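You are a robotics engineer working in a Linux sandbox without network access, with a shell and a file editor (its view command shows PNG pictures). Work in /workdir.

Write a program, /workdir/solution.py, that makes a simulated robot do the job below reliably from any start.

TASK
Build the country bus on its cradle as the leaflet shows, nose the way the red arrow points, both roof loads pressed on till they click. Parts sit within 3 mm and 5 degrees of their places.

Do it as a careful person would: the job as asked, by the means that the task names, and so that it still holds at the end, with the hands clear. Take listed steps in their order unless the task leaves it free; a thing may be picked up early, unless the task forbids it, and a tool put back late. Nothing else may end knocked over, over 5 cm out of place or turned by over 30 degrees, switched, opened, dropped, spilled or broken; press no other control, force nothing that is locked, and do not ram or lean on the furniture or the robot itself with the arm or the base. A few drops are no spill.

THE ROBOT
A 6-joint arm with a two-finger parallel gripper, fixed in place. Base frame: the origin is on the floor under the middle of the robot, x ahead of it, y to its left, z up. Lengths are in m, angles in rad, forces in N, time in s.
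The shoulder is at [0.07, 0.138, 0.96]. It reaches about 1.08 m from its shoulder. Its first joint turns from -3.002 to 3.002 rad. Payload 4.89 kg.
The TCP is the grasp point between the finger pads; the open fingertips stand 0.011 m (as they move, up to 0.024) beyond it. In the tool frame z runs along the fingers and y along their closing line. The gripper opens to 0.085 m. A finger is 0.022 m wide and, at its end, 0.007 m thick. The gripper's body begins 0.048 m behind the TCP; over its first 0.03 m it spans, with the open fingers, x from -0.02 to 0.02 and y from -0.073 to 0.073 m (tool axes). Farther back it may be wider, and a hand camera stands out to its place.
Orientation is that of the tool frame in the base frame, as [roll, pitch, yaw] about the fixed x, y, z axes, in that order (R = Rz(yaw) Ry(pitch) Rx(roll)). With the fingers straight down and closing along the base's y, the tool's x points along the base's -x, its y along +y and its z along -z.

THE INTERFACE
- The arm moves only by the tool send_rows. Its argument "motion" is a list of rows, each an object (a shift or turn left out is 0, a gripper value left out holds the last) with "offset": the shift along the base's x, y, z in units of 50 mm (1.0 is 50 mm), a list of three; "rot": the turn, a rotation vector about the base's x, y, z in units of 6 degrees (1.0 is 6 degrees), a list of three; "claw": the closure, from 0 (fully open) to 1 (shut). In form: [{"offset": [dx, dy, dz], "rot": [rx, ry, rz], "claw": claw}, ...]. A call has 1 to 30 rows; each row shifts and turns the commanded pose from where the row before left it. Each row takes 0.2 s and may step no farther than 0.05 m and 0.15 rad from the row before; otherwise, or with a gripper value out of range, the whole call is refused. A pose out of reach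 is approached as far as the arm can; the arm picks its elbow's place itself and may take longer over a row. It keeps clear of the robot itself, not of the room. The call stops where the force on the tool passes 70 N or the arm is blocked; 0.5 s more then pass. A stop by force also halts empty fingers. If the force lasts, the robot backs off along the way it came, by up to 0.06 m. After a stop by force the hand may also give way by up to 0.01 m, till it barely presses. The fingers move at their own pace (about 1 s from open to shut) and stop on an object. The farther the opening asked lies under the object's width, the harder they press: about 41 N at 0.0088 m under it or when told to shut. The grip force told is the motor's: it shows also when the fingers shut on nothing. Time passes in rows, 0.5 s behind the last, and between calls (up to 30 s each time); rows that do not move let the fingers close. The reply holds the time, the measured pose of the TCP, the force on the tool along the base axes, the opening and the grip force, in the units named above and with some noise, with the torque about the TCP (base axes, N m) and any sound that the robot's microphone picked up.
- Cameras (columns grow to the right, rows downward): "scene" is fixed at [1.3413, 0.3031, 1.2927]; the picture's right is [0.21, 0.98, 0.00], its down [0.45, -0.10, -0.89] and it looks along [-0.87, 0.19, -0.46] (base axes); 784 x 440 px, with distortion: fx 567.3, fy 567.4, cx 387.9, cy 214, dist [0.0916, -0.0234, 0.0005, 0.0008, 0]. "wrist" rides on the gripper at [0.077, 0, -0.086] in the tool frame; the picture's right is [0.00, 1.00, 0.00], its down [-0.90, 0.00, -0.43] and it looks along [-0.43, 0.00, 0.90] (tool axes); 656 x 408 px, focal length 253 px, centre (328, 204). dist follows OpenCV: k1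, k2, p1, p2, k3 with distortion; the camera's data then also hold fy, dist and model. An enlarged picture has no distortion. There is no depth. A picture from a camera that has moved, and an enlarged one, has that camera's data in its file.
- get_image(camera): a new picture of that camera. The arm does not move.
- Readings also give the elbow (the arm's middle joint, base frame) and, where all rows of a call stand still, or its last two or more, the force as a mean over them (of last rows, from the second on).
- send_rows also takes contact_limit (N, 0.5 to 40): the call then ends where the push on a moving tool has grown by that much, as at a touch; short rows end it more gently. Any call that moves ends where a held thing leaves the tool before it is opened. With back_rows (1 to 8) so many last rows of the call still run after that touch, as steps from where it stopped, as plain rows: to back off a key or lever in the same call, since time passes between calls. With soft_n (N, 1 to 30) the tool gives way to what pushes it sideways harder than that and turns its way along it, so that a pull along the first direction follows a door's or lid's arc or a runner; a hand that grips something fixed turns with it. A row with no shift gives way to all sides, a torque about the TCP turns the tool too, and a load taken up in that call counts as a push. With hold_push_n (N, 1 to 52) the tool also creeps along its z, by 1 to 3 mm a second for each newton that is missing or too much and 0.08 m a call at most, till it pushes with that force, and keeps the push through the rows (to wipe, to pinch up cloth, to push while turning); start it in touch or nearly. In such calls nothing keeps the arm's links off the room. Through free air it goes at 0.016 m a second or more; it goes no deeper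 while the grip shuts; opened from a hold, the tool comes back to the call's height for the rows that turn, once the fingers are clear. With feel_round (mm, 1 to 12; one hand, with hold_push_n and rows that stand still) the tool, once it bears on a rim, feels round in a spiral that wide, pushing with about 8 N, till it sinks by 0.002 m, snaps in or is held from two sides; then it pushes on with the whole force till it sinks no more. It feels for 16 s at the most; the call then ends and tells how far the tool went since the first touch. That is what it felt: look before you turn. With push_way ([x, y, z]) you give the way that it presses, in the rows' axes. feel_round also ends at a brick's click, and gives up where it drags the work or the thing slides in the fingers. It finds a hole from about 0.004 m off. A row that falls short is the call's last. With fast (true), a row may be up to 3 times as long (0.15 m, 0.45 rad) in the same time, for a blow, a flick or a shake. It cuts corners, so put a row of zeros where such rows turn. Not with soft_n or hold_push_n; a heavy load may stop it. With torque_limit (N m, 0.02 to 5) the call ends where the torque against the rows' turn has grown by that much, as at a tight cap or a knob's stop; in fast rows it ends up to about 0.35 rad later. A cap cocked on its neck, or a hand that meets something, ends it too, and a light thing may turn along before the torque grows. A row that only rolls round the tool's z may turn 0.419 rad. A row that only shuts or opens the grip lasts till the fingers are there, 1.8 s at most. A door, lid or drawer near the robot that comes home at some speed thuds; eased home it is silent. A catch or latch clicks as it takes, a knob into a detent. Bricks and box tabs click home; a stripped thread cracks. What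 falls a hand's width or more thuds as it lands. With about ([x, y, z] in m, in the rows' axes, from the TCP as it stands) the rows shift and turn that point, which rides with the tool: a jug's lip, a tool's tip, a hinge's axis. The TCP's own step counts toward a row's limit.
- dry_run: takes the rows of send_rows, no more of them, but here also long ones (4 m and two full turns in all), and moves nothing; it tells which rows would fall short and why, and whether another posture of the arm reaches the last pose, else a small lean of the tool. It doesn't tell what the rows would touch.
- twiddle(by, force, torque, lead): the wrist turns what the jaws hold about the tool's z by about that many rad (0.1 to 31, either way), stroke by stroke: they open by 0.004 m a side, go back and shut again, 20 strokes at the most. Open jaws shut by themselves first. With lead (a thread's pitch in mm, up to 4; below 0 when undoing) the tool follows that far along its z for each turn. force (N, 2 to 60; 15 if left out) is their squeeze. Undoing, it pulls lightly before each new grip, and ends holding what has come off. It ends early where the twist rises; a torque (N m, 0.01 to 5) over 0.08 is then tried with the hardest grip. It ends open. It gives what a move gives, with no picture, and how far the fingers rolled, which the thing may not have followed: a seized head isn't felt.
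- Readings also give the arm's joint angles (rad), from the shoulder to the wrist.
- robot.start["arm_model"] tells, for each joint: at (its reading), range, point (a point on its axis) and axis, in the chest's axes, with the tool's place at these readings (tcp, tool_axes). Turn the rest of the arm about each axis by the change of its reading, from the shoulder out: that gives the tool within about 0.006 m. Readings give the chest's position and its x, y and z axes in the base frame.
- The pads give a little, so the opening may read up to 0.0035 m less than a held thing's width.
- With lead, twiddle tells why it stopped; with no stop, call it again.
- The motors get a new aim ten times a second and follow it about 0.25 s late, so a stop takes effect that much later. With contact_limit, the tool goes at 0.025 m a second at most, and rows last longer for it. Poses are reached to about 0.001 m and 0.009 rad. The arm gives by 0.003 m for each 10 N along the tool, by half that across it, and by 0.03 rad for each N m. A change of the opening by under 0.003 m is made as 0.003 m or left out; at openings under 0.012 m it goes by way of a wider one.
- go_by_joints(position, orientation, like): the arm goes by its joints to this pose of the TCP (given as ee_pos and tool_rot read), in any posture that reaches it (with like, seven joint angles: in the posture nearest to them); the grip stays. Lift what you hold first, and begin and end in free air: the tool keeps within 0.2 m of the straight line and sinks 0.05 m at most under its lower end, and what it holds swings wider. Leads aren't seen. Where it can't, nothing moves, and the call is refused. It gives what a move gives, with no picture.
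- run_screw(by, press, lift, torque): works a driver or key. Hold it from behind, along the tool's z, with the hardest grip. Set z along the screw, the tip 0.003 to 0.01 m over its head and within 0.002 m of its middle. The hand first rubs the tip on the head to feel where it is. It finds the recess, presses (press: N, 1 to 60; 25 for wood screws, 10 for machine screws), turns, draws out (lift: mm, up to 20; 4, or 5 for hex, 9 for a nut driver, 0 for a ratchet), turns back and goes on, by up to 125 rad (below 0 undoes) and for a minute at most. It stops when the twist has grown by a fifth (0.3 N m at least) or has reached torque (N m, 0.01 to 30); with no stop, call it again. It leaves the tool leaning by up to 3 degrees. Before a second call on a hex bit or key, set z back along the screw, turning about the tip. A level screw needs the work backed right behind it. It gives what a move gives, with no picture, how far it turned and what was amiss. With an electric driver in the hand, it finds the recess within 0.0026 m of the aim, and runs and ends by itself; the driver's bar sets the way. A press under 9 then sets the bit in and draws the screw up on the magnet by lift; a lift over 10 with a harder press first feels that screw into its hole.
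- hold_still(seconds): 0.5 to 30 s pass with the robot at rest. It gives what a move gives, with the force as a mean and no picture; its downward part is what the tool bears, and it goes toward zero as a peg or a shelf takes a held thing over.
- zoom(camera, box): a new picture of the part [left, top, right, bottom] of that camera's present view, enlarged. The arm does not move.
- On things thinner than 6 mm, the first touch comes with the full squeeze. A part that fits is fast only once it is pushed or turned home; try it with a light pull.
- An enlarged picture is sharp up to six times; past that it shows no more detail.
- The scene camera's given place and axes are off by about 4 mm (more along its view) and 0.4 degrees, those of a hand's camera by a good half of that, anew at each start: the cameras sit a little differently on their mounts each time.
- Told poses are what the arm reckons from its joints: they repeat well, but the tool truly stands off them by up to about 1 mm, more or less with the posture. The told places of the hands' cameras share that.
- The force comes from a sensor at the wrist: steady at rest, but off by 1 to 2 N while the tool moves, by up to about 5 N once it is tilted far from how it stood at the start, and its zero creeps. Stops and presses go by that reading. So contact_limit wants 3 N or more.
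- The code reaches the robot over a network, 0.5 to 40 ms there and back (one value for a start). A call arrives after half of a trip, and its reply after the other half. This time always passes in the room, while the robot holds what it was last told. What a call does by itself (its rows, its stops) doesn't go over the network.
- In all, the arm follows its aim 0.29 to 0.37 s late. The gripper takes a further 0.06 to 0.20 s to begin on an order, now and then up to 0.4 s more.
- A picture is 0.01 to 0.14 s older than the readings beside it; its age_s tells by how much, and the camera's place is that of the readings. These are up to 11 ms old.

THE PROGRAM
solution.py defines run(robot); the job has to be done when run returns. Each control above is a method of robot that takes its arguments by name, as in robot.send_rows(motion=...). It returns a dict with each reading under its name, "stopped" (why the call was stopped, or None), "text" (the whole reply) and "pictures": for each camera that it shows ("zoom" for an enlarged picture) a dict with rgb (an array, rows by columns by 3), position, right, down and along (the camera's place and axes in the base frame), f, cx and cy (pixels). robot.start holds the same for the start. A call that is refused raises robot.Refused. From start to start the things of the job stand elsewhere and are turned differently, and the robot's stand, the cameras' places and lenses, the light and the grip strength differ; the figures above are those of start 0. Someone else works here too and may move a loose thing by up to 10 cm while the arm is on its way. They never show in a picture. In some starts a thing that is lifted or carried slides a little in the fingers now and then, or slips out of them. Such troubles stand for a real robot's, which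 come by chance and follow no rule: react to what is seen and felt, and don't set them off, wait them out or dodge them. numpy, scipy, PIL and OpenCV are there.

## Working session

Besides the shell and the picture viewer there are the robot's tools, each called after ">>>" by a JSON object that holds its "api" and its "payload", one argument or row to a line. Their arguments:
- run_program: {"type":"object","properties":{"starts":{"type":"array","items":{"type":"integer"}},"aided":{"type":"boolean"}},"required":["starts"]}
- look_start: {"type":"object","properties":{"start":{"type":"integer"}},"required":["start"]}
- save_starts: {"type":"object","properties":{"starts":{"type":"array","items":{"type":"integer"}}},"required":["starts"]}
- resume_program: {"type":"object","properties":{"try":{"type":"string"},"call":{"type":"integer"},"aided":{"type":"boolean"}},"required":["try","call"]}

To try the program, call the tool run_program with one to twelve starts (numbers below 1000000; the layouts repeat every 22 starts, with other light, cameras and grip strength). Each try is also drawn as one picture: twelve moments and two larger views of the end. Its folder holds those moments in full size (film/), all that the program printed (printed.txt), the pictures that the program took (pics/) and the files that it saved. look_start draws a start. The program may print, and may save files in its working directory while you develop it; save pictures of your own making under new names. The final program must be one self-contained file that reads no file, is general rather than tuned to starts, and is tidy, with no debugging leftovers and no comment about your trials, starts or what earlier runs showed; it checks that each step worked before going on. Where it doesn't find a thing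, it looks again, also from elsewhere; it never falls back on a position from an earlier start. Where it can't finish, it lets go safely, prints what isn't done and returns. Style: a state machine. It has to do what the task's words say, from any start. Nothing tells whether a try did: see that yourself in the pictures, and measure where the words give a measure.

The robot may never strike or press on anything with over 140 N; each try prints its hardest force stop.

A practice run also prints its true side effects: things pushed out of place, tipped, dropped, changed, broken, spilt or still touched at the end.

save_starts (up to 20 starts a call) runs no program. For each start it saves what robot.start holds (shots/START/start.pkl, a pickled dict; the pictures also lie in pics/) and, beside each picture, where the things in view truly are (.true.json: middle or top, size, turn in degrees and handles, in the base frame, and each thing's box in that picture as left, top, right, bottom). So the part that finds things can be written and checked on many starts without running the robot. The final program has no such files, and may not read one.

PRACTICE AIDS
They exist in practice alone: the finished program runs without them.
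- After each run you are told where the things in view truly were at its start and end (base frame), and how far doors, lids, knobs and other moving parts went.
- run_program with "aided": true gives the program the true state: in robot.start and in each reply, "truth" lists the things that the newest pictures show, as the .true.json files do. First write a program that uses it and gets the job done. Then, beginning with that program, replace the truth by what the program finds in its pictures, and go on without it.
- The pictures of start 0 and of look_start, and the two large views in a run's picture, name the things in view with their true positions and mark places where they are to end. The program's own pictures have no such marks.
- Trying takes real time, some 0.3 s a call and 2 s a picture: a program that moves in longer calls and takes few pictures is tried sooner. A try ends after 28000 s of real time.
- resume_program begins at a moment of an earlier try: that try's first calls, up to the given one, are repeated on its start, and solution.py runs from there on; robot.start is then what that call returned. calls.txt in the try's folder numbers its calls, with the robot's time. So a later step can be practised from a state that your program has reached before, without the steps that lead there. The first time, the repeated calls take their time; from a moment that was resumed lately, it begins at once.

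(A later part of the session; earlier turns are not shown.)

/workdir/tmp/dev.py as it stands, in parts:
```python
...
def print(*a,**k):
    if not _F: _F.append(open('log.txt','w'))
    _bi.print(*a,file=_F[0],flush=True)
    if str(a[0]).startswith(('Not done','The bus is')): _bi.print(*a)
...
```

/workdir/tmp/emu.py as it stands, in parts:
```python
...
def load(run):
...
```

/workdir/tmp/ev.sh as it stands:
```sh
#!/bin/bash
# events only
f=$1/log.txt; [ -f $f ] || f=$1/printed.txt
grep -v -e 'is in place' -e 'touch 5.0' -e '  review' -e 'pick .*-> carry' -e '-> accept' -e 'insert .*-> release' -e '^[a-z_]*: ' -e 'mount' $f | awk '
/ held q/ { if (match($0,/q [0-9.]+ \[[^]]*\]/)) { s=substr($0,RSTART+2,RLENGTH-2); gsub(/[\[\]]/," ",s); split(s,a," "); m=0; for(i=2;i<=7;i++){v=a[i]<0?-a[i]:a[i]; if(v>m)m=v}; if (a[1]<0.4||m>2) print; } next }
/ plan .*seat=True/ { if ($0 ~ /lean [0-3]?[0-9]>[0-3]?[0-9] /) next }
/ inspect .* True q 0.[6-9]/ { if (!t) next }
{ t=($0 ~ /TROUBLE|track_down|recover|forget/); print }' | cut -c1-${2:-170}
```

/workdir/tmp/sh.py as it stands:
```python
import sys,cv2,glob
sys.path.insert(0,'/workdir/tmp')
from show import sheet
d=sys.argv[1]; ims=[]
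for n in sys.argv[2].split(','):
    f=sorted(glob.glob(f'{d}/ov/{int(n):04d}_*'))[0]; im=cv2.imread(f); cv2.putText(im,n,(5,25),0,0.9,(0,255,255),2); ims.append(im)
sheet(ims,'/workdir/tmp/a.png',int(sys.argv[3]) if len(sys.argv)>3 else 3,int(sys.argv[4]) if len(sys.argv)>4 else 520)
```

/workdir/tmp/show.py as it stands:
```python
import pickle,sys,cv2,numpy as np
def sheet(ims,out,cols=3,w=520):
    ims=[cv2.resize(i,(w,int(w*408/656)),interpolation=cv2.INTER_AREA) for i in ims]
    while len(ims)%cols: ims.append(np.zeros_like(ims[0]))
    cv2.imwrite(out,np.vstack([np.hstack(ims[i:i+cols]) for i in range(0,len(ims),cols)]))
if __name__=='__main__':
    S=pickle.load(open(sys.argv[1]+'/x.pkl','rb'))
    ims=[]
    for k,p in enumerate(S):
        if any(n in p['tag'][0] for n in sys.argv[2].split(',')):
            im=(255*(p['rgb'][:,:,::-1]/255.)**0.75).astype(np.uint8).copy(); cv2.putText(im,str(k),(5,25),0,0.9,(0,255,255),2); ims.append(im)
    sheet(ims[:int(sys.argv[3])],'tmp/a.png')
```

>>> {"api": "run_program", "payload": {
  "starts": [100,101,102,103]
}}

```text
start 100: the program ran to its end; ended at 805 s after 560 calls; force stops 0; side effects: none; picture: runs/015_start100/film.png
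truly, at the start (base frame, m): bus chassis middle [0.695, -0.332, 0.759], turned 94.0 degrees; wheel set middle [0.425, -0.379, 0.76], turned -107.0 degrees; wheel set middle [0.383, -0.293, 0.76], turned -48.0 degrees; bus bumper middle [0.654, 0.037, 0.747], turned -106.0 degrees; bus bonnet middle [0.382, -0.029, 0.754], turned -67.0 degrees; bus body middle [0.576, -0.753, 0.755], turned -162.0 degrees; bus bench middle [0.4, -0.497, 0.761], turned 11.0 degrees; bus bench middle [0.338, -0.575, 0.761], turned 61.0 degrees; bus bench middle [0.429, -0.586, 0.761], turned -79.0 degrees; windscreen panel middle [0.565, -0.523, 0.78], turned -90.0 degrees; tail board middle [0.648, -0.534, 0.774], turned -45.0 degrees; spare wheel middle [0.828, -0.628, 0.755], turned 10.0 degrees; bus roof middle [0.668, -0.098, 0.753], turned 128.0 degrees; toy milk churn middle [0.411, -0.664, 0.753], turned 19.0 degrees; toy coffee sack middle [0.712, -0.534, 0.757], turned 1.0 degrees
truly, at the end (base frame, m): bus chassis middle [0.575, -0.329, 0.785], turned -90.0 degrees; wheel set middle [0.575, -0.261, 0.776], turned 89.0 degrees; wheel set middle [0.575, -0.414, 0.776], turned 90.0 degrees; bus bumper middle [0.575, -0.441, 0.784], turned -90.0 degrees; bus bonnet middle [0.575, -0.416, 0.811], turned -90.0 degrees; bus body middle [0.64, -0.549, 0.772], turned -55.0 degrees; bus bench middle [0.4, -0.497, 0.761], turned 11.0 degrees; bus bench middle [0.338, -0.575, 0.761], turned 61.0 degrees; bus bench middle [0.429, -0.586, 0.761], turned -79.0 degrees; windscreen panel middle [0.564, -0.531, 0.78], turned -90.0 degrees; tail board middle [0.701, -0.411, 0.752], turned 92.0 degrees; spare wheel middle [0.828, -0.628, 0.755], turned 10.0 degrees; bus roof middle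 [0.668, -0.098, 0.753], turned 128.0 degrees; toy milk churn middle [0.411, -0.664, 0.753], turned 19.0 degrees; toy coffee sack middle [0.712, -0.534, 0.757], turned 1.0 degrees; lacquer tin middle [0.51, -0.865, 0.771], turned -90.0 degrees
Not done: body, bench, bench, bench, tail board, windscreen, spare wheel, roof, sack, churn

start 101: the program ran to its end; ended at 1395 s after 953 calls; force stops 0; side effects: none; picture: runs/015_start101/film.png
truly, at the start (base frame, m): bus chassis middle [0.327, 0.573, 0.759], turned -3.0 degrees; wheel set middle [0.058, 0.475, 0.76], turned -178.0 degrees; wheel set middle [0.077, 0.585, 0.76], turned -58.0 degrees; bus bumper middle [0.251, 0.471, 0.747], turned -157.0 degrees; bus bonnet middle [0.094, 0.78, 0.754], turned 15.0 degrees; bus body middle [0.763, 0.678, 0.755], turned -80.0 degrees; bus bench middle [0.504, 0.481, 0.761], turned -135.0 degrees; bus bench middle [0.386, 0.505, 0.761], turned 76.0 degrees; bus bench middle [0.432, 0.769, 0.761], turned -76.0 degrees; windscreen panel middle [0.523, 0.665, 0.78], turned 0.0 degrees; tail board middle [0.609, 0.779, 0.774], turned -51.0 degrees; spare wheel middle [0.622, 0.841, 0.755], turned -31.0 degrees; bus roof middle [-0.006, 0.741, 0.753], turned 88.0 degrees; toy milk churn middle [0.503, 0.789, 0.753], turned 51.0 degrees; toy coffee sack middle [0.499, 0.575, 0.757], turned -72.0 degrees; baluster middle [-0.082, 0.71, 0.765], turned 0.0 degrees
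truly, at the end (base frame, m): bus chassis middle [0.33, 0.675, 0.785], turned 0.0 degrees; wheel set middle [0.415, 0.674, 0.776], turned 0.0 degrees; wheel set middle [0.262, 0.675, 0.776], turned 0.0 degrees; bus bumper middle [0.441, 0.676, 0.784], turned 0.0 degrees; bus bonnet middle [0.416, 0.675, 0.811], turned 0.0 degrees; bus body middle [0.298, 0.675, 0.812], turned 0.0 degrees; bus bench middle [0.506, 0.48, 0.761], turned -133.0 degrees; bus bench middle [0.269, 0.678, 0.827], turned -28.0 degrees; bus bench middle [0.432, 0.769, 0.761], turned -76.0 degrees; windscreen panel middle [0.523, 0.665, 0.78], turned 0.0 degrees; tail board middle [0.609, 0.779, 0.774], turned -51.0 degrees; spare wheel middle [0.622, 0.841, 0.755], turned -31.0 degrees; bus roof middle [-0.006, 0.741, 0.753], turned 88.0 degrees; toy milk churn middle [0.503, 0.789, 0.753], turned 51.0 degrees; toy coffee sack middle [0.157, 0.514, 0.757], turned -139.0 degrees; leaflet middle [0.291, 0.956, 0.873], turned 4.0 degrees
Not done: bumper, bench, bench, bench, tail board, windscreen, spare wheel, roof, sack, churn

start 102: the program ran to its end; ended at 2213 s after 1488 calls; force stops 0; side effects: none; picture: runs/015_start102/film.png
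truly, at the start (base frame, m): bus chassis middle [0.298, 0.505, 0.759], turned -164.0 degrees; wheel set middle [0.176, 0.791, 0.76], turned -66.0 degrees; wheel set middle [-0.102, 0.51, 0.76], turned 79.0 degrees; bus bumper middle [0.039, 0.544, 0.747], turned -87.0 degrees; bus bonnet middle [0.134, 0.503, 0.754], turned 176.0 degrees; bus body middle [0.677, 0.786, 0.755], turned 54.0 degrees; bus bench middle [0.462, 0.537, 0.761], turned -34.0 degrees; bus bench middle [0.385, 0.786, 0.761], turned -178.0 degrees; bus bench middle [0.534, 0.784, 0.761], turned 86.0 degrees; windscreen panel middle [0.473, 0.665, 0.78], turned 0.0 degrees; tail board middle [0.448, 0.79, 0.774], turned 123.0 degrees; spare wheel middle [0.656, 0.504, 0.755], turned -144.0 degrees; bus roof middle [0.021, 0.699, 0.753], turned 130.0 degrees; toy milk churn middle [0.561, 0.839, 0.753], turned 121.0 degrees; toy coffee sack middle [0.325, 0.789, 0.757], turned 51.0 degrees
truly, at the end (base frame, m): bus chassis middle [0.28, 0.675, 0.785], turned 0.0 degrees; wheel set middle [0.212, 0.675, 0.776], turned -180.0 degrees; wheel set middle [0.365, 0.675, 0.776], turned 1.0 degrees; bus bumper middle [0.392, 0.676, 0.784], turned 0.0 degrees; bus bonnet middle [0.367, 0.675, 0.811], turned 0.0 degrees; bus body middle [0.249, 0.676, 0.812], turned 180.0 degrees; bus bench middle [0.263, 0.503, 0.761], turned 3.0 degrees; bus bench middle [0.206, 0.677, 0.827], turned 0.0 degrees; bus bench middle [0.534, 0.784, 0.761], turned 86.0 degrees; windscreen panel middle [0.473, 0.665, 0.78], turned 0.0 degrees; tail board middle [0.448, 0.79, 0.774], turned 123.0 degrees; spare wheel middle [0.656, 0.504, 0.755], turned -144.0 degrees; bus roof middle [0.022, 0.7, 0.753], turned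 131.0 degrees; toy milk churn middle [0.561, 0.839, 0.753], turned 121.0 degrees; toy coffee sack middle [0.467, 0.518, 0.757], turned 140.0 degrees; leaflet middle [0.28, 0.942, 0.873], turned 0.0 degrees
Not done: bumper, bench, bench, tail board, windscreen, spare wheel, roof, sack, churn

start 103: the program ran to its end; ended at 1375 s after 874 calls; force stops 0; side effects: none; picture: runs/015_start103/film.png
truly, at the start (base frame, m): bus chassis middle [0.229, 0.348, 0.759], turned -38.0 degrees; wheel set middle [0.098, 0.561, 0.76], turned -114.0 degrees; wheel set middle [0.115, 0.685, 0.76], turned 176.0 degrees; bus bumper middle [0.337, 0.687, 0.747], turned -68.0 degrees; bus bonnet middle [0.391, 0.378, 0.754], turned -129.0 degrees; bus body middle [0.785, 0.549, 0.755], turned 90.0 degrees; bus bench middle [0.601, 0.459, 0.761], turned -175.0 degrees; bus bench middle [0.486, 0.3, 0.761], turned 85.0 degrees; bus bench middle [0.62, 0.778, 0.761], turned -106.0 degrees; windscreen panel middle [0.573, 0.565, 0.78], turned 0.0 degrees; tail board middle [0.534, 0.664, 0.774], turned -166.0 degrees; spare wheel middle [0.424, 0.641, 0.755], turned -84.0 degrees; bus roof middle [0.186, 0.6, 0.753], turned 87.0 degrees; toy milk churn middle [0.447, 0.691, 0.753], turned -121.0 degrees; toy coffee sack middle [0.656, 0.406, 0.757], turned -70.0 degrees; baluster middle [-0.032, 0.61, 0.765], turned 0.0 degrees
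truly, at the end (base frame, m): bus chassis middle [0.38, 0.575, 0.785], turned 0.0 degrees; wheel set middle [0.312, 0.575, 0.776], turned -180.0 degrees; wheel set middle [0.466, 0.575, 0.776], turned 0.0 degrees; bus bumper middle [0.493, 0.576, 0.784], turned 4.0 degrees; bus bonnet middle [0.467, 0.575, 0.811], turned 0.0 degrees; bus body middle [0.35, 0.575, 0.812], turned 0.0 degrees; bus bench middle [0.308, 0.575, 0.827], turned 1.0 degrees; bus bench middle [0.35, 0.574, 0.827], turned 0.0 degrees; bus bench middle [0.392, 0.575, 0.827], turned 0.0 degrees; windscreen panel middle [0.429, 0.575, 0.84], turned 180.0 degrees; tail board middle [0.262, 0.575, 0.84], turned 0.0 degrees; spare wheel middle [0.259, 0.575, 0.833], turned 0.0 degrees; bus roof middle [0.349, 0.575, 0.881], turned -1.0 degrees; toy milk churn middle [0.379, 0.575, 0.898], turned -100.0 degrees; toy coffee sack middle [0.309, 0.575, 0.897], turned -68.0 degrees; leaflet middle [0.354, 0.862, 0.873], turned -4.0 degrees
The bus is built.
```

```bash
cd /workdir; tmp/ev.sh runs/015_start100 150 | tail -n +2 | head -70
```

```text
[ 108.0 #112] survey  -> find cpu 19.5 cradle:0.79 body:0.76 bench:0.64 bench:0.62 bench:0.59 windscreen:0.81 tail board:0.64 wheel set:0.69 wheel set
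[ 130.1 #123]    stop: injected: the held thing left the tool None F [ 0.7 -0.2 -0.4] w 0.0253 
[ 130.1 #123] carry TROUBLE the arm stopped: injected: the held thing left the tool
[ 130.1 #123]   forget chassis [ 598.02 -330.74  829.32]
[ 132.0 #124] recover chassis -> find cpu 0.0 
[ 150.2 #138]   inspect chassis True q 0.71 [ 652.8  -348.53  765.4 ] up [ 0.05 -0.14  0.99] cpu 3.3
[ 150.2 #138]   track_down chassis False lacks False cpu 8.6
[ 150.2 #138] find chassis -> review cpu 8.6 
[ 164.8 #147] review chassis -> find cpu 0.5 
[ 222.6 #184]   held q 0.75 [ -0.11  -0.23  -0.01  -0.04 -11.97   0.08] slip [-0.2  -0.03 -0.16] cpu 0.4
[ 224.8 #187]   held q 0.74 [ -0.06  -0.18   0.17  -0.07 -11.97   0.04] slip [-0.13 -0.15 -0.12] cpu 0.4
[ 259.0 #207]   held q 0.75 [  0.09  -0.55   0.29  -0.05 -11.95   0.42] slip [-0.08 -0.07 -0.29] cpu 0.5
[ 291.9 #223]    stop: injected: the held thing left the tool None F [ 0.6  0.2 -0.4] w 0.046 
[ 291.9 #223] carry TROUBLE the arm stopped: injected: the held thing left the tool
[ 291.9 #223]   forget bumper [ 595.85 -431.09  833.31]
[ 293.7 #224] recover bumper -> find cpu 0.0 
[ 296.0 #229]   track_down bumper False lacks False cpu 1.0
[ 296.0 #229] find bumper -> review cpu 1.0 
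[ 308.9 #238] review bumper -> find cpu 0.6 
[ 368.2 #272]    stop: injected: the held thing left the tool None F [0.1 0.3 0. ] w 0.0299 
[ 368.2 #272] carry TROUBLE the arm stopped: injected: the held thing left the tool
[ 368.2 #272]   forget bonnet [409.86 -49.04 845.09]
[ 370.1 #273] recover bonnet -> find cpu 0.0 
[ 373.0 #276]   track_down bonnet False lacks False cpu 0.5
[ 376.0 #279]   inspect bonnet True q 0.81 [396.1   -8.46 753.24] up [-0. -0.  1.] cpu 0.6
[ 429.2 #309]    stop: injected: the held thing left the tool None F [-0.2 -1.4  0.2] w 0.0484 
[ 429.2 #309] carry TROUBLE the arm stopped: injected: the held thing left the tool
[ 429.2 #309]   forget body [ 613.25 -507.35  896.51]
[ 431.0 #310] recover body -> find cpu 0.0 
[ 441.8 #319]   forget tail board [ 648.57 -534.16  773.1 ]
[ 441.8 #319]   inspect body True q 0.65 [ 638.36 -547.03  772.97] up [0.   0.82 0.57] cpu 4.0
[ 441.8 #319]   track_down body False lacks False cpu 4.6
[ 441.8 #319] find body -> review cpu 4.6 
[ 454.9 #328] review body -> find cpu 0.8 
[ 458.3 #331]   track_down tail board False lacks False cpu 0.6
[ 467.4 #337]   inspect body True q 0.63 [ 638.55 -547.13  772.84] up [0.   0.82 0.57] cpu 2.1
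[ 475.5 #341] pick TROUBLE the fingers met something on their way to the body
[ 477.4 #342] recover body -> find cpu 0.0 
[ 486.0 #348]   inspect body True q 0.64 [ 640.07 -548.7   771.92] up [0.   0.76 0.66] cpu 2.6
[ 497.1 #352]   forget bench [ 428.98 -585.97  760.12]
[ 497.1 #352] pick body -> find cpu 0.2 
[ 501.4 #355]   track_down bench False lacks False cpu 0.4
[ 510.3 #361]   inspect body True q 0.71 [ 639.68 -548.88  771.8 ] up [-0.    0.75  0.66] cpu 2.6
[ 515.3 #364]   forget bench [ 428.61 -585.84  760.77]
[ 515.3 #364] pick body -> find cpu 0.2 
[ 519.5 #367]   track_down bench False lacks False cpu 0.4
[ 528.3 #373]   inspect body True q 0.70 [ 639.64 -548.85  771.96] up [-0.    0.75  0.66] cpu 2.0
[ 532.9 #376]   forget bench [ 428.4  -585.97  760.76]
[ 532.9 #376] pick body -> find cpu 0.2 
[ 537.1 #379]   track_down bench False lacks False cpu 0.4
[ 546.0 #385]   inspect body True q 0.72 [ 639.69 -548.68  771.77] up [-0.    0.75  0.66] cpu 2.2
[ 550.7 #388]   forget bench [ 428.69 -585.79  760.78]
[ 550.7 #388] pick body -> find cpu 0.2 
[ 555.0 #391]   track_down bench False lacks False cpu 0.4
[ 563.8 #397]   inspect body True q 0.72 [ 639.59 -548.76  772.  ] up [-0.    0.75  0.66] cpu 2.3
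[ 568.6 #400]   forget bench [ 428.49 -585.62  760.78]
[ 568.6 #400] pick body -> find cpu 0.2 
[ 572.9 #403]   track_down bench False lacks False cpu 0.3
[ 581.6 #409]   inspect body True q 0.71 [ 639.58 -548.79  772.04] up [-0.    0.75  0.66] cpu 2.1
[ 586.3 #412]   forget bench [ 428.47 -585.85  760.76]
[ 586.3 #412] pick body -> find cpu 0.2 
[ 590.5 #415]   track_down bench False lacks False cpu 0.3
[ 599.3 #421]   inspect body True q 0.70 [ 639.71 -548.8   771.7 ] up [-0.    0.75  0.66] cpu 2.4
[ 604.2 #424]   forget bench [ 428.45 -585.95  760.76]
[ 604.2 #424] pick body -> find cpu 0.2 
[ 608.5 #427]   track_down bench False lacks False cpu 0.3
[ 617.2 #433]   inspect body True q 0.71 [ 639.69 -548.73  771.88] up [-0.    0.75  0.66] cpu 2.1
[ 621.9 #436]   forget bench [ 428.31 -585.85  760.77]
[ 621.9 #436] pick body -> find cpu 0.2 
[ 626.1 #439]   track_down bench False lacks False cpu 0.3
```

```bash
cd /workdir && tmp/ev.sh runs/015_start101 140 | tail -n +3 | awk '{k=$0; gsub(/[-0-9.\[\]# ]/,"",k); c[k]++; if (c[k]<=4) print}' | head -90
```

```text
[ 126.3 #151]    stop: injected: the held thing left the tool None F [ 0.4 -0.2 -0.2] w 0.0252 
[ 126.3 #151] carry TROUBLE the arm stopped: injected: the held thing left the tool
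[ 126.3 #151]   forget chassis [329.69 673.37 813.35]
[ 128.2 #152] recover chassis -> find cpu 0.0 
[ 137.0 #160]   track_down chassis False lacks False cpu 2.9
[ 137.0 #160] find chassis -> review cpu 2.9 
[ 147.1 #169] review chassis -> find cpu 0.4 
[ 156.3 #175] plan chassis -> make_room cpu 0.1 
[ 160.5 #178] make_room chassis -> pick cpu 6.7 
[ 200.1 #195] release chassis -> find cpu 0.0 
[ 204.0 #198] plan chassis -> make_room cpu 0.1 
[ 204.0 #198] make_room chassis -> drag cpu 0.0 
[ 216.0 #203] drag chassis -> find cpu 0.1 
[ 218.3 #206] plan chassis -> make_room cpu 0.1 
[ 221.3 #209] make_room chassis -> pick cpu 1.1 
[ 236.9 #221]   held q 0.73 [ 2.59  0.52 -0.5  -0.3   3.2   0.12] slip [0. 0. 0.] cpu 0.2
[ 238.4 #224]   held q 0.73 [ 2.24  0.48 -0.77 -0.49  3.02  0.21] slip [0. 0. 0.] cpu 0.2
[ 243.2 #227] release chassis -> find cpu 0.0 
[ 245.9 #230] plan chassis -> make_room cpu 0.1 
[ 245.9 #230] make_room chassis -> drag cpu 0.0 
[ 257.5 #235] drag chassis -> find cpu 0.1 
[ 262.9 #241] make_room chassis -> pick cpu 1.0 
[ 284.2 #256] release chassis -> find cpu 0.0 
[ 288.7 #259] plan chassis -> pick cpu 6.5 w31 c0.5+0.0+6.4 lean 0>55 open 45 seat=False tip
[ 319.1 #274] release chassis -> find cpu 0.0 
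[ 382.6 #310]    stop: injected: the held thing left the tool None F [ 0.   0.3 -0.5] w 0.0479 
[ 382.6 #310] carry TROUBLE the arm stopped: injected: the held thing left the tool
[ 382.6 #310]   forget wheel set [177.07 641.68 837.92]
[ 384.5 #311] recover wheel set -> find cpu 0.0 
[ 389.8 #322]   track_down wheel set False lacks False cpu 1.3
[ 389.8 #322] find wheel set -> review cpu 1.3 
[ 399.7 #331] review wheel set -> find cpu 0.5 
[ 422.4 #343]   held q 0.69 [-0.02  0.05  0.3  -0.02 11.83 -0.12] slip [-0.    0.06 -0.23] cpu 0.4
[ 424.7 #346]   held q 0.65 [-0.02 -0.09  0.2  -0.03 11.83 -0.16] slip [ 0.06 -0.02 -0.16] cpu 0.4
[ 442.2 #357]   forget bench [127.73 679.17 762.4 ]
[ 442.2 #357]   inspect wheel set True q 0.76 [ 16.01 468.18 760.48] up [ 1. -0. -0.] cpu 0.7
[ 442.2 #357] find wheel set -> find cpu 0.8 
[ 448.9 #363]   track_down bench False lacks False cpu 0.8
[ 452.9 #366]   inspect wheel set True q 0.75 [ 15.94 468.31 760.02] up [1. 0. 0.] cpu 0.3
[ 501.8 #394]    stop: injected: the held thing left the tool None F [-0.3 -0.1 -0.3] w 0.0461 
[ 501.8 #394] carry TROUBLE the arm stopped: injected: the held thing left the tool
[ 501.8 #394]   forget bumper [342.1  587.38 837.96]
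[ 503.6 #395] recover bumper -> find cpu 0.0 
[ 505.9 #399]   track_down bumper False lacks False cpu 0.7
[ 509.1 #402]   inspect bumper True q 0.78 [326.67 571.43 746.86] up [0.01 0.   1.  ] cpu 0.5
[ 620.5 #479]    stop: injected: the held thing left the tool None F [0.1 0.7 0. ] w 0.0 
[ 620.5 #479] carry TROUBLE the arm stopped: injected: the held thing left the tool
[ 620.5 #479]   forget bench [258.39 674.47 872.01]
[ 622.3 #480] recover bench -> find cpu 0.0 
[ 634.3 #490]   inspect bench False q 0.40 [270.58 677.69 827.23] up [ 1. -0.  0.] cpu 5.3
[ 647.2 #497]   inspect bench False q 0.35 [264.24 743.36 763.45] up [-0.71 -0.7  -0.03] cpu 0.4
[ 672.7 #514]   track_down bench False lacks False cpu 24.1
[ 672.7 #514] find bench -> review cpu 24.1 
[ 694.7 #529]   inspect bumper True q 0.49 [442.47 674.86 784.09] up [-0.08 -0.02  1.  ] cpu 4.0
[ 694.7 #529] review bench -> find cpu 4.9 
[ 706.5 #535]   inspect bumper True q 0.41 [442.61 674.82 783.85] up [-0.08 -0.01  1.  ] cpu 4.1
[ 730.8 #549]    stop: row 4: touch 10.0 F [ 1.1  0.5 -0.9] w 0.0562 
[ 732.2 #550] insert TROUBLE the bumper does not go in
[ 733.9 #551] recover bumper -> carry cpu 0.0 
[ 746.1 #562]    stop: row 4: touch 10.0 F [ 1.   0.4 -0.7] w 0.0562 
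[ 747.5 #563] insert TROUBLE the bumper does not go in
[ 749.2 #564] recover bumper -> carry cpu 0.0 
[ 759.2 #572]    stop: row 4: touch 10.0 F [-0.6  0.3 -1.1] w 0.0562 
[ 760.7 #573] insert TROUBLE the bumper does not go in
[ 762.4 #574] recover bumper -> divert cpu 0.0 
[ 762.4 #574] divert bumper -> lower cpu 0.2 
[ 768.6 #576] lower bumper -> release cpu 0.1 
[ 771.5 #578] release bumper -> find cpu 0.0 
[ 771.5 #578] find bumper -> review cpu 0.0 
[ 783.5 #587] review bumper -> find cpu 0.8 
[ 817.0 #611] verify bumper -> find cpu 0.2 [ 0.54  0.86 -0.67  0.14 -0.12 -0.16] q 0.00
[ 824.8 #617]   inspect bumper False q 0.00 [441.96 675.13 784.12] up [0. 0. 1.] cpu 4.1
[ 824.8 #617]   forget bumper [441.96 675.13 784.12]
[ 824.8 #617] find bumper -> find cpu 4.1 
[ 853.6 #639]   inspect bumper False q 0.47 [461.02 873.27 753.37] up [ 0.77 -0.04 -0.63] cpu 1.8
[ 864.4 #645]   inspect bumper False q 0.34 [367.62 880.55 747.18] up [-0.  0.  1.] cpu 2.1
[ 873.6 #651]   inspect bumper False q 0.22 [353.44 897.47 747.07] up [-0. -0.  1.] cpu 2.3
[ 903.0 #669]   track_down bumper False lacks True cpu 23.6
[1063.3 #756]    stop: None None F [0.4 0.3 0.4] w 0.0698 ["out of reach, approached as far as the arm can: row 24 (row 24: the arm would me
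[1337.1 #916] inspect TROUBLE there is no clear place to look from
[1392.2 #952]   track_down bumper True lacks True cpu 161.1
The bumper is nowhere to be seen.
[1392.2 #952] find bumper -> finish cpu 184.7 
Not done: bumper, bench, bench, bench, tail board, windscreen, spare wheel, roof, sack, churn
[1395.3 #953] finish bumper -> None cpu 0.0 
```

```bash
cd /workdir && grep -h -B2 -A1 'insert bumper' runs/015_start10*/log.txt | grep -v 'held q' | cut -c1-150; grep -h 'review bumper \[' runs/015_start10*/log.txt | cut -c1-150; python3 - <<'E'
import json,glob
d=json.load(open(glob.glob('/workdir/shots/0/pics/*scene*.true.json')[0]))
for t in (d if isinstance(d,list) else d.get('things',d)):
    print(str(t)[:230])
E
grep -h 'out of reach' runs/015_start101/log.txt | cut -c1-400
```

```text
[ 343.6 #256]    stop: row 5: touch 5.0 F [0.2 0.  0.3] w 0.0561 
[ 346.0 #257] insert bumper -> release cpu 0.0 [ 0.15 -0.03 -0.07 -0.23 -0.33  0.14]
[ 349.2 #261] verify bumper -> accept cpu 0.2 [-0.64 -0.77 -1.84 -0.66  1.   -0.07] q 0.54
--
[ 531.4 #421]    stop: row 5: touch 5.0 F [0.3 0.5 0. ] w 0.0562 
[ 533.8 #422] insert bumper -> release cpu 0.0 [ 0.01 -0.07  0.24  0.05 -0.07 -0.19]
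[ 536.9 #426] verify bumper -> accept cpu 0.2 [-0.58  0.67 -2.08 -0.05  0.55  0.01] q 0.31
--
[ 813.8 #607] insert bumper -> release cpu 0.0 [ 0.13  0.39 -0.11  0.3  -0.33 -0.26]
[ 817.0 #611] verify bumper -> find cpu 0.2 [ 0.54  0.86 -0.67  0.14 -0.12 -0.16] q 0.00
--
[ 415.7 #314]    stop: row 5: touch 5.0 F [-0.8  0.6 -1.3] w 0.0559 
[ 418.1 #315] insert bumper -> release cpu 0.0 [-0.11  0.47 -0.48  0.1  -0.31 -0.2 ]
[ 421.2 #319] verify bumper -> accept cpu 0.2 [-0.49 -0.34 -2.07 -0.43  0.73 -0.23] q 0.52
--
[ 587.9 #423]    stop: row 6: touch 5.0 F [-0.1  0.6 -0.9] w 0.0559 
[ 590.1 #424] insert bumper -> release cpu 0.0 [ 0.24 -0.2   0.97 -0.04  0.17 -0.09]
[ 593.4 #428] verify bumper -> find cpu 0.2 [ 1.59  0.4  -2.   -0.66  1.98  0.13] q 0.52
--
[ 651.9 #472]    stop: row 5: touch 5.0 F [-0.1  1.1 -0.5] w 0.0559 
[ 654.3 #473] insert bumper -> release cpu 0.0 [-0.19 -0.09  0.47 -0.04 -0.17  0.19]
[ 657.4 #477] verify bumper -> accept cpu 0.2 [-0.18 -0.21 -1.97 -0.34  1.73 -0.15] q 0.39
--
[ 715.4 #511]    stop: row 6: touch 5.0 F [-0.8  0.3 -0.5] w 0.0559 
[ 717.6 #512] insert bumper -> release cpu 0.0 [-0.11  1.05  0.86 -0.17 -0.25 -0.11]
[ 720.9 #516] verify bumper -> accept cpu 0.2 [ 0.06  0.78 -2.09 -0.33  1.76  0.16] q 0.41
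--
[1237.2 #893]    stop: row 4: touch 5.0 F [0.4 0.8 0.9] w 0.0356 
[1237.2 #893] insert bumper -> release cpu 0.0 [-0.42 -0.39  0.23 -0.14 -0.03 -0.  ]
[1240.2 #895] release bumper -> find cpu 0.0 
--
[ 397.5 #284]    stop: row 6: touch 5.0 F [1.  0.5 1.1] w 0.046 
[ 397.5 #284] insert bumper -> release cpu 0.0 [-0.49  0.05  0.25  0.01  0.17 -0.18]
[ 400.9 #286] release bumper -> find cpu 0.0 
--
[ 425.5 #302]    stop: row 5: touch 5.0 F [0.4 0.1 0. ] w 0.0088 
[ 425.5 #302] insert bumper -> release cpu 0.0 [ 0.26  0.59  0.74  0.03 -0.11  0.03]
[ 428.6 #304] release bumper -> find cpu 0.0 
--
[ 455.7 #323] insert bumper -> release cpu 0.0 [ 0.28 -0.33 -0.45  0.04 -0.32 -0.06]
[ 458.8 #327] verify bumper -> accept cpu 0.2 [-0.57 -0.38 -1.92 -0.41  0.86 -0.1 ] q 0.52
--
[ 649.1 #436]    stop: row 6: touch 5.0 F [0.6 0.  0.2] w 0.056 
[ 651.4 #437] insert bumper -> release cpu 0.0 [-0.6  -0.11 -0.3   0.06  0.1   0.35]
[ 654.8 #441] verify bumper -> accept cpu 0.2 [ 0.39 -0.42 -1.99 -0.44  1.78 -0.57] q 0.56
--
[ 884.4 #580]    stop: row 6: touch 5.0 F [ 0.1  0.1 -1.3] w 0.056 
[ 886.7 #581] insert bumper -> release cpu 0.0 [-0.26  0.38  0.66  0.2  -0.02  0.24]
[ 890.1 #585] verify bumper -> accept cpu 0.2 [ 1.16  0.22 -1.77 -0.24  1.79 -0.43] q 0.54
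[ 454.9 #328]   review bumper [ 0.25  0.12 -0.28  0.9   1.84  0.02] col 0.77 q 0.36
[ 685.4 #523]   review bumper [ 1.59  0.08 -1.05 -1.14  1.98 -0.42] col 0.64 q 0.28
[ 501.5 #367]   review bumper [ 0.67  0.13 -0.21  0.5   2.11  0.13] col 0.68 q 0.32
[ 669.8 #486]   review bumper [ 0.28 -0.24 -0.59 -1.11  2.31 -0.27] col 0.74 q 0.34
[ 791.0 #564]   review bumper [ 1.32  0.6  -0.83 -1.5   2.09 -0.68] col 0.76 q 0.44
[ 972.1 #705]   review bumper [ 1.46  0.44 -0.99 -1.53  2.07 -0.98] col 0.75 q 0.44
[1093.5 #800]   review bumper [ 1.82  0.62 -1.02 -1.42  2.06 -0.92] col 0.68 q 0.38
[ 601.1 #411]   review bumper [ 0.83  0.21 -0.18  1.06  1.18  0.09] col 0.73 q 0.35
[ 835.2 #552]   review bumper [ 1.32  0.23 -0.19  1.32  1.47 -0.58] col 0.77 q 0.35
[1122.2 #717]   review bumper [ 1.5   0.85 -0.35 -1.15  2.71  3.68] col 0.71 q 0.34
[1319.3 #843]   review bumper [ 2.02  0.76 -0.38 -1.26  1.84  2.81] col 0.76 q 0.35
{'name': 'bus chassis', 'centre': [0.411, 0.339, 0.759], 'size': [0.23, 0.035, 0.038], 'yaw': -145.0, 'tilt': 0, 'foot_top_z': [0.74, 0.778], 'box': [251, 211, 349, 275]}
{'name': 'wheel set', 'centre': [0.188, 0.635, 0.76], 'size': [0.039, 0.058, 0.039], 'yaw': -131.0, 'tilt': 0, 'foot_top_z': [0.74, 0.779], 'box': [407, 164, 433, 189]}
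{'name': 'wheel set', 'centre': [0.165, 0.38, 0.76], 'size': [0.039, 0.058, 0.039], 'yaw': 163.0, 'tilt': 0, 'foot_top_z': [0.74, 0.779], 'box': [293, 172, 322, 191]}
{'name': 'bus bumper', 'centre': [0.408, 0.684, 0.747], 'size': [0.026, 0.056, 0.014], 'yaw': -158.0, 'tilt': 0, 'foot_top_z': [0.74, 0.754], 'box': [459, 215, 481, 229]}
{'name': 'bus bonnet', 'centre': [0.029, 0.413, 0.754], 'size': [0.054, 0.058, 0.028], 'yaw': -157.0, 'tilt': 0, 'foot_top_z': [0.74, 0.768], 'box': [302, 150, 331, 171]}
{'name': 'bus body', 'centre': [0.753, 0.699, 0.755], 'size': [0.178, 0.058, 0.03], 'yaw': -117.0, 'tilt': 0, 'foot_top_z': [0.74, 0.77], 'box': [502, 301, 640, 364]}
{'name': 'bus bench', 'centre': [0.641, 0.714, 0.761], 'size': [0.022, 0.046, 0.042], 'yaw': -147.0, 'tilt': 0, 'foot_top_z': [0.74, 0.782], 'box': [526, 266, 556, 301]}
{'name': 'bus bench', 'centre': [0.82, 0.508, 0.761], 'size': [0.022, 0.046, 0.042], 'yaw': -51.0, 'tilt': 0, 'foot_top_z': [0.74, 0.782], 'box': [435, 356, 477, 403]}
{'name': 'bus bench', 'centre': [0.515, 0.473, 0.761], 'size': [0.022, 0.046, 0.042], 'yaw': -154.0, 'tilt': 0, 'foot_top_z': [0.74, 0.782], 'box': [366, 245, 394, 275]}
{'name': 'windscreen panel', 'centre': [0.573, 0.565, 0.78], 'size': [0.012, 0.046, 0.068], 'yaw': 0.0, 'tilt': 0, 'foot_top_z': [0.746, 0.814], 'box': [426, 240, 456, 277]}
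{'name': 'tail board', 'centre': [0.475, 0.693, 0.774], 'size': [0.029, 0.046, 0.068], 'yaw': 142.0, 'tilt': 0, 'foot_top_z': [0.74, 0.808], 'box': [478, 206, 507, 245]}
{'name': 'spare wheel', 'centre': [0.62, 0.367, 0.755], 'size': [0.012, 0.031, 0.031], 'yaw': 57.0, 'tilt': 0, 'foot_top_z': [0.74, 0.771], 'box': [318, 294, 334, 316]}
{'name': 'bus roof', 'centre': [0.085, 0.527, 0.753], 'size': [0.188, 0.058, 0.026], 'yaw': 10.0, 'tilt': 0, 'foot_top_z': [0.74, 0.766], 'box': [342, 150, 391, 187]}
{'name': 'toy milk churn', 'centre': [0.587, 0.449, 0.753], 'size': [0.026, 0.026, 0.035], 'yaw': 57.0, 'tilt': 90, 'foot_top_z': [0.74, 0.766], 'box': [361, 277, 387, 295]}
{'name': 'toy coffee sack', 'centre': [0.563, 0.671, 0.757], 'size': [0.036, 0.036, 0.034], 'yaw': -145.0, 'tilt': 0, 'foot_top_z': [0.74, 0.774], 'box': [487, 250, 509, 274]}
[1063.3 #756]    stop: None None F [0.4 0.3 0.4] w 0.0698 ["out of reach, approached as far as the arm can: row 24 (row 24: the arm would meet the robot's body; short by 0.008 m and 0.0 rad)"]
```

View /workdir/runs/015_start103/film.png

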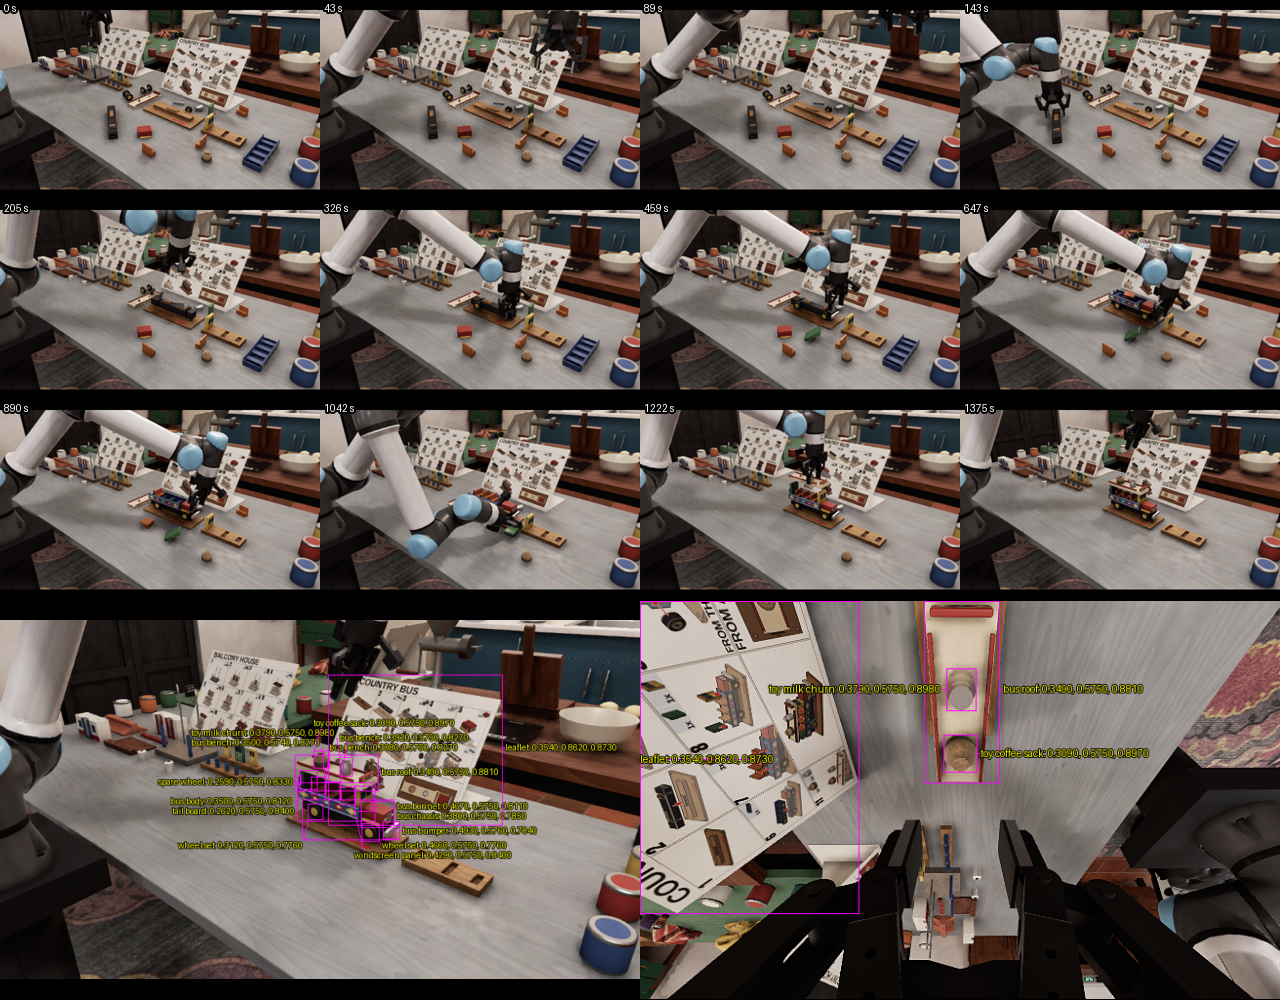

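```bash
cd /workdir && ls runs/015_start101/ov | grep -e bumper -e review | tr '\n' ' '; python3 tmp/sh.py runs/015_start101 402,420,426,523,529,535 2 656
```

```text
0169_review.jpg 0331_review.jpg 0386_insp_bumper.jpg 0402_insp_bumper.jpg 0411_held_bumper.jpg 0414_held_bumper.jpg 0417_held_bumper.jpg 0420_held_bumper.jpg 0426_ver_bumper.jpg 0523_review.jpg 0529_insp_bumper.jpg 0535_insp_bumper.jpg 0544_held_bumper.jpg 0547_held_bumper.jpg 0554_held_bumper.jpg 0557_held_bumper.jpg 0560_held_bumper.jpg 0567_held_bumper.jpg 0570_held_bumper.jpg 0587_review.jpg 0590_insp_bumper.jpg 0600_held_bumper.jpg 0603_held_bumper.jpg 0606_held_bumper.jpg 0611_ver_bumper.jpg 0617_insp_bumper.jpg 0639_insp_bumper.jpg 0645_insp_bumper.jpg 0651_insp_bumper.jpg 0663_insp_bumper.jpg 0669_insp_bumper.jpg 0687_insp_bumper.jpg 0693_insp_bumper.jpg 0704_insp_bumper.jpg 0716_insp_bumper.jpg 0722_insp_bumper.jpg 0740_insp_bumper.jpg 0752_insp_bumper.jpg 0765_insp_bumper.jpg 0777_insp_bumper.jpg 0789_insp_bumper.jpg 0795_insp_bumper.jpg 0808_insp_bumper.jpg 0818_insp_bumper.jpg 0830_insp_bumper.jpg 0849_insp_bumper.jpg 0861_insp_bumper.jpg 0880_insp_bumper.jpg 0892_insp_bumper.jpg 0898_insp_bumper.jpg 0904_insp_bumper.jpg 0916_insp_bumper.jpg 0934_insp_bumper.jpg 0940_insp_bumper.jpg 0952_insp_bumper.jpg 
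```

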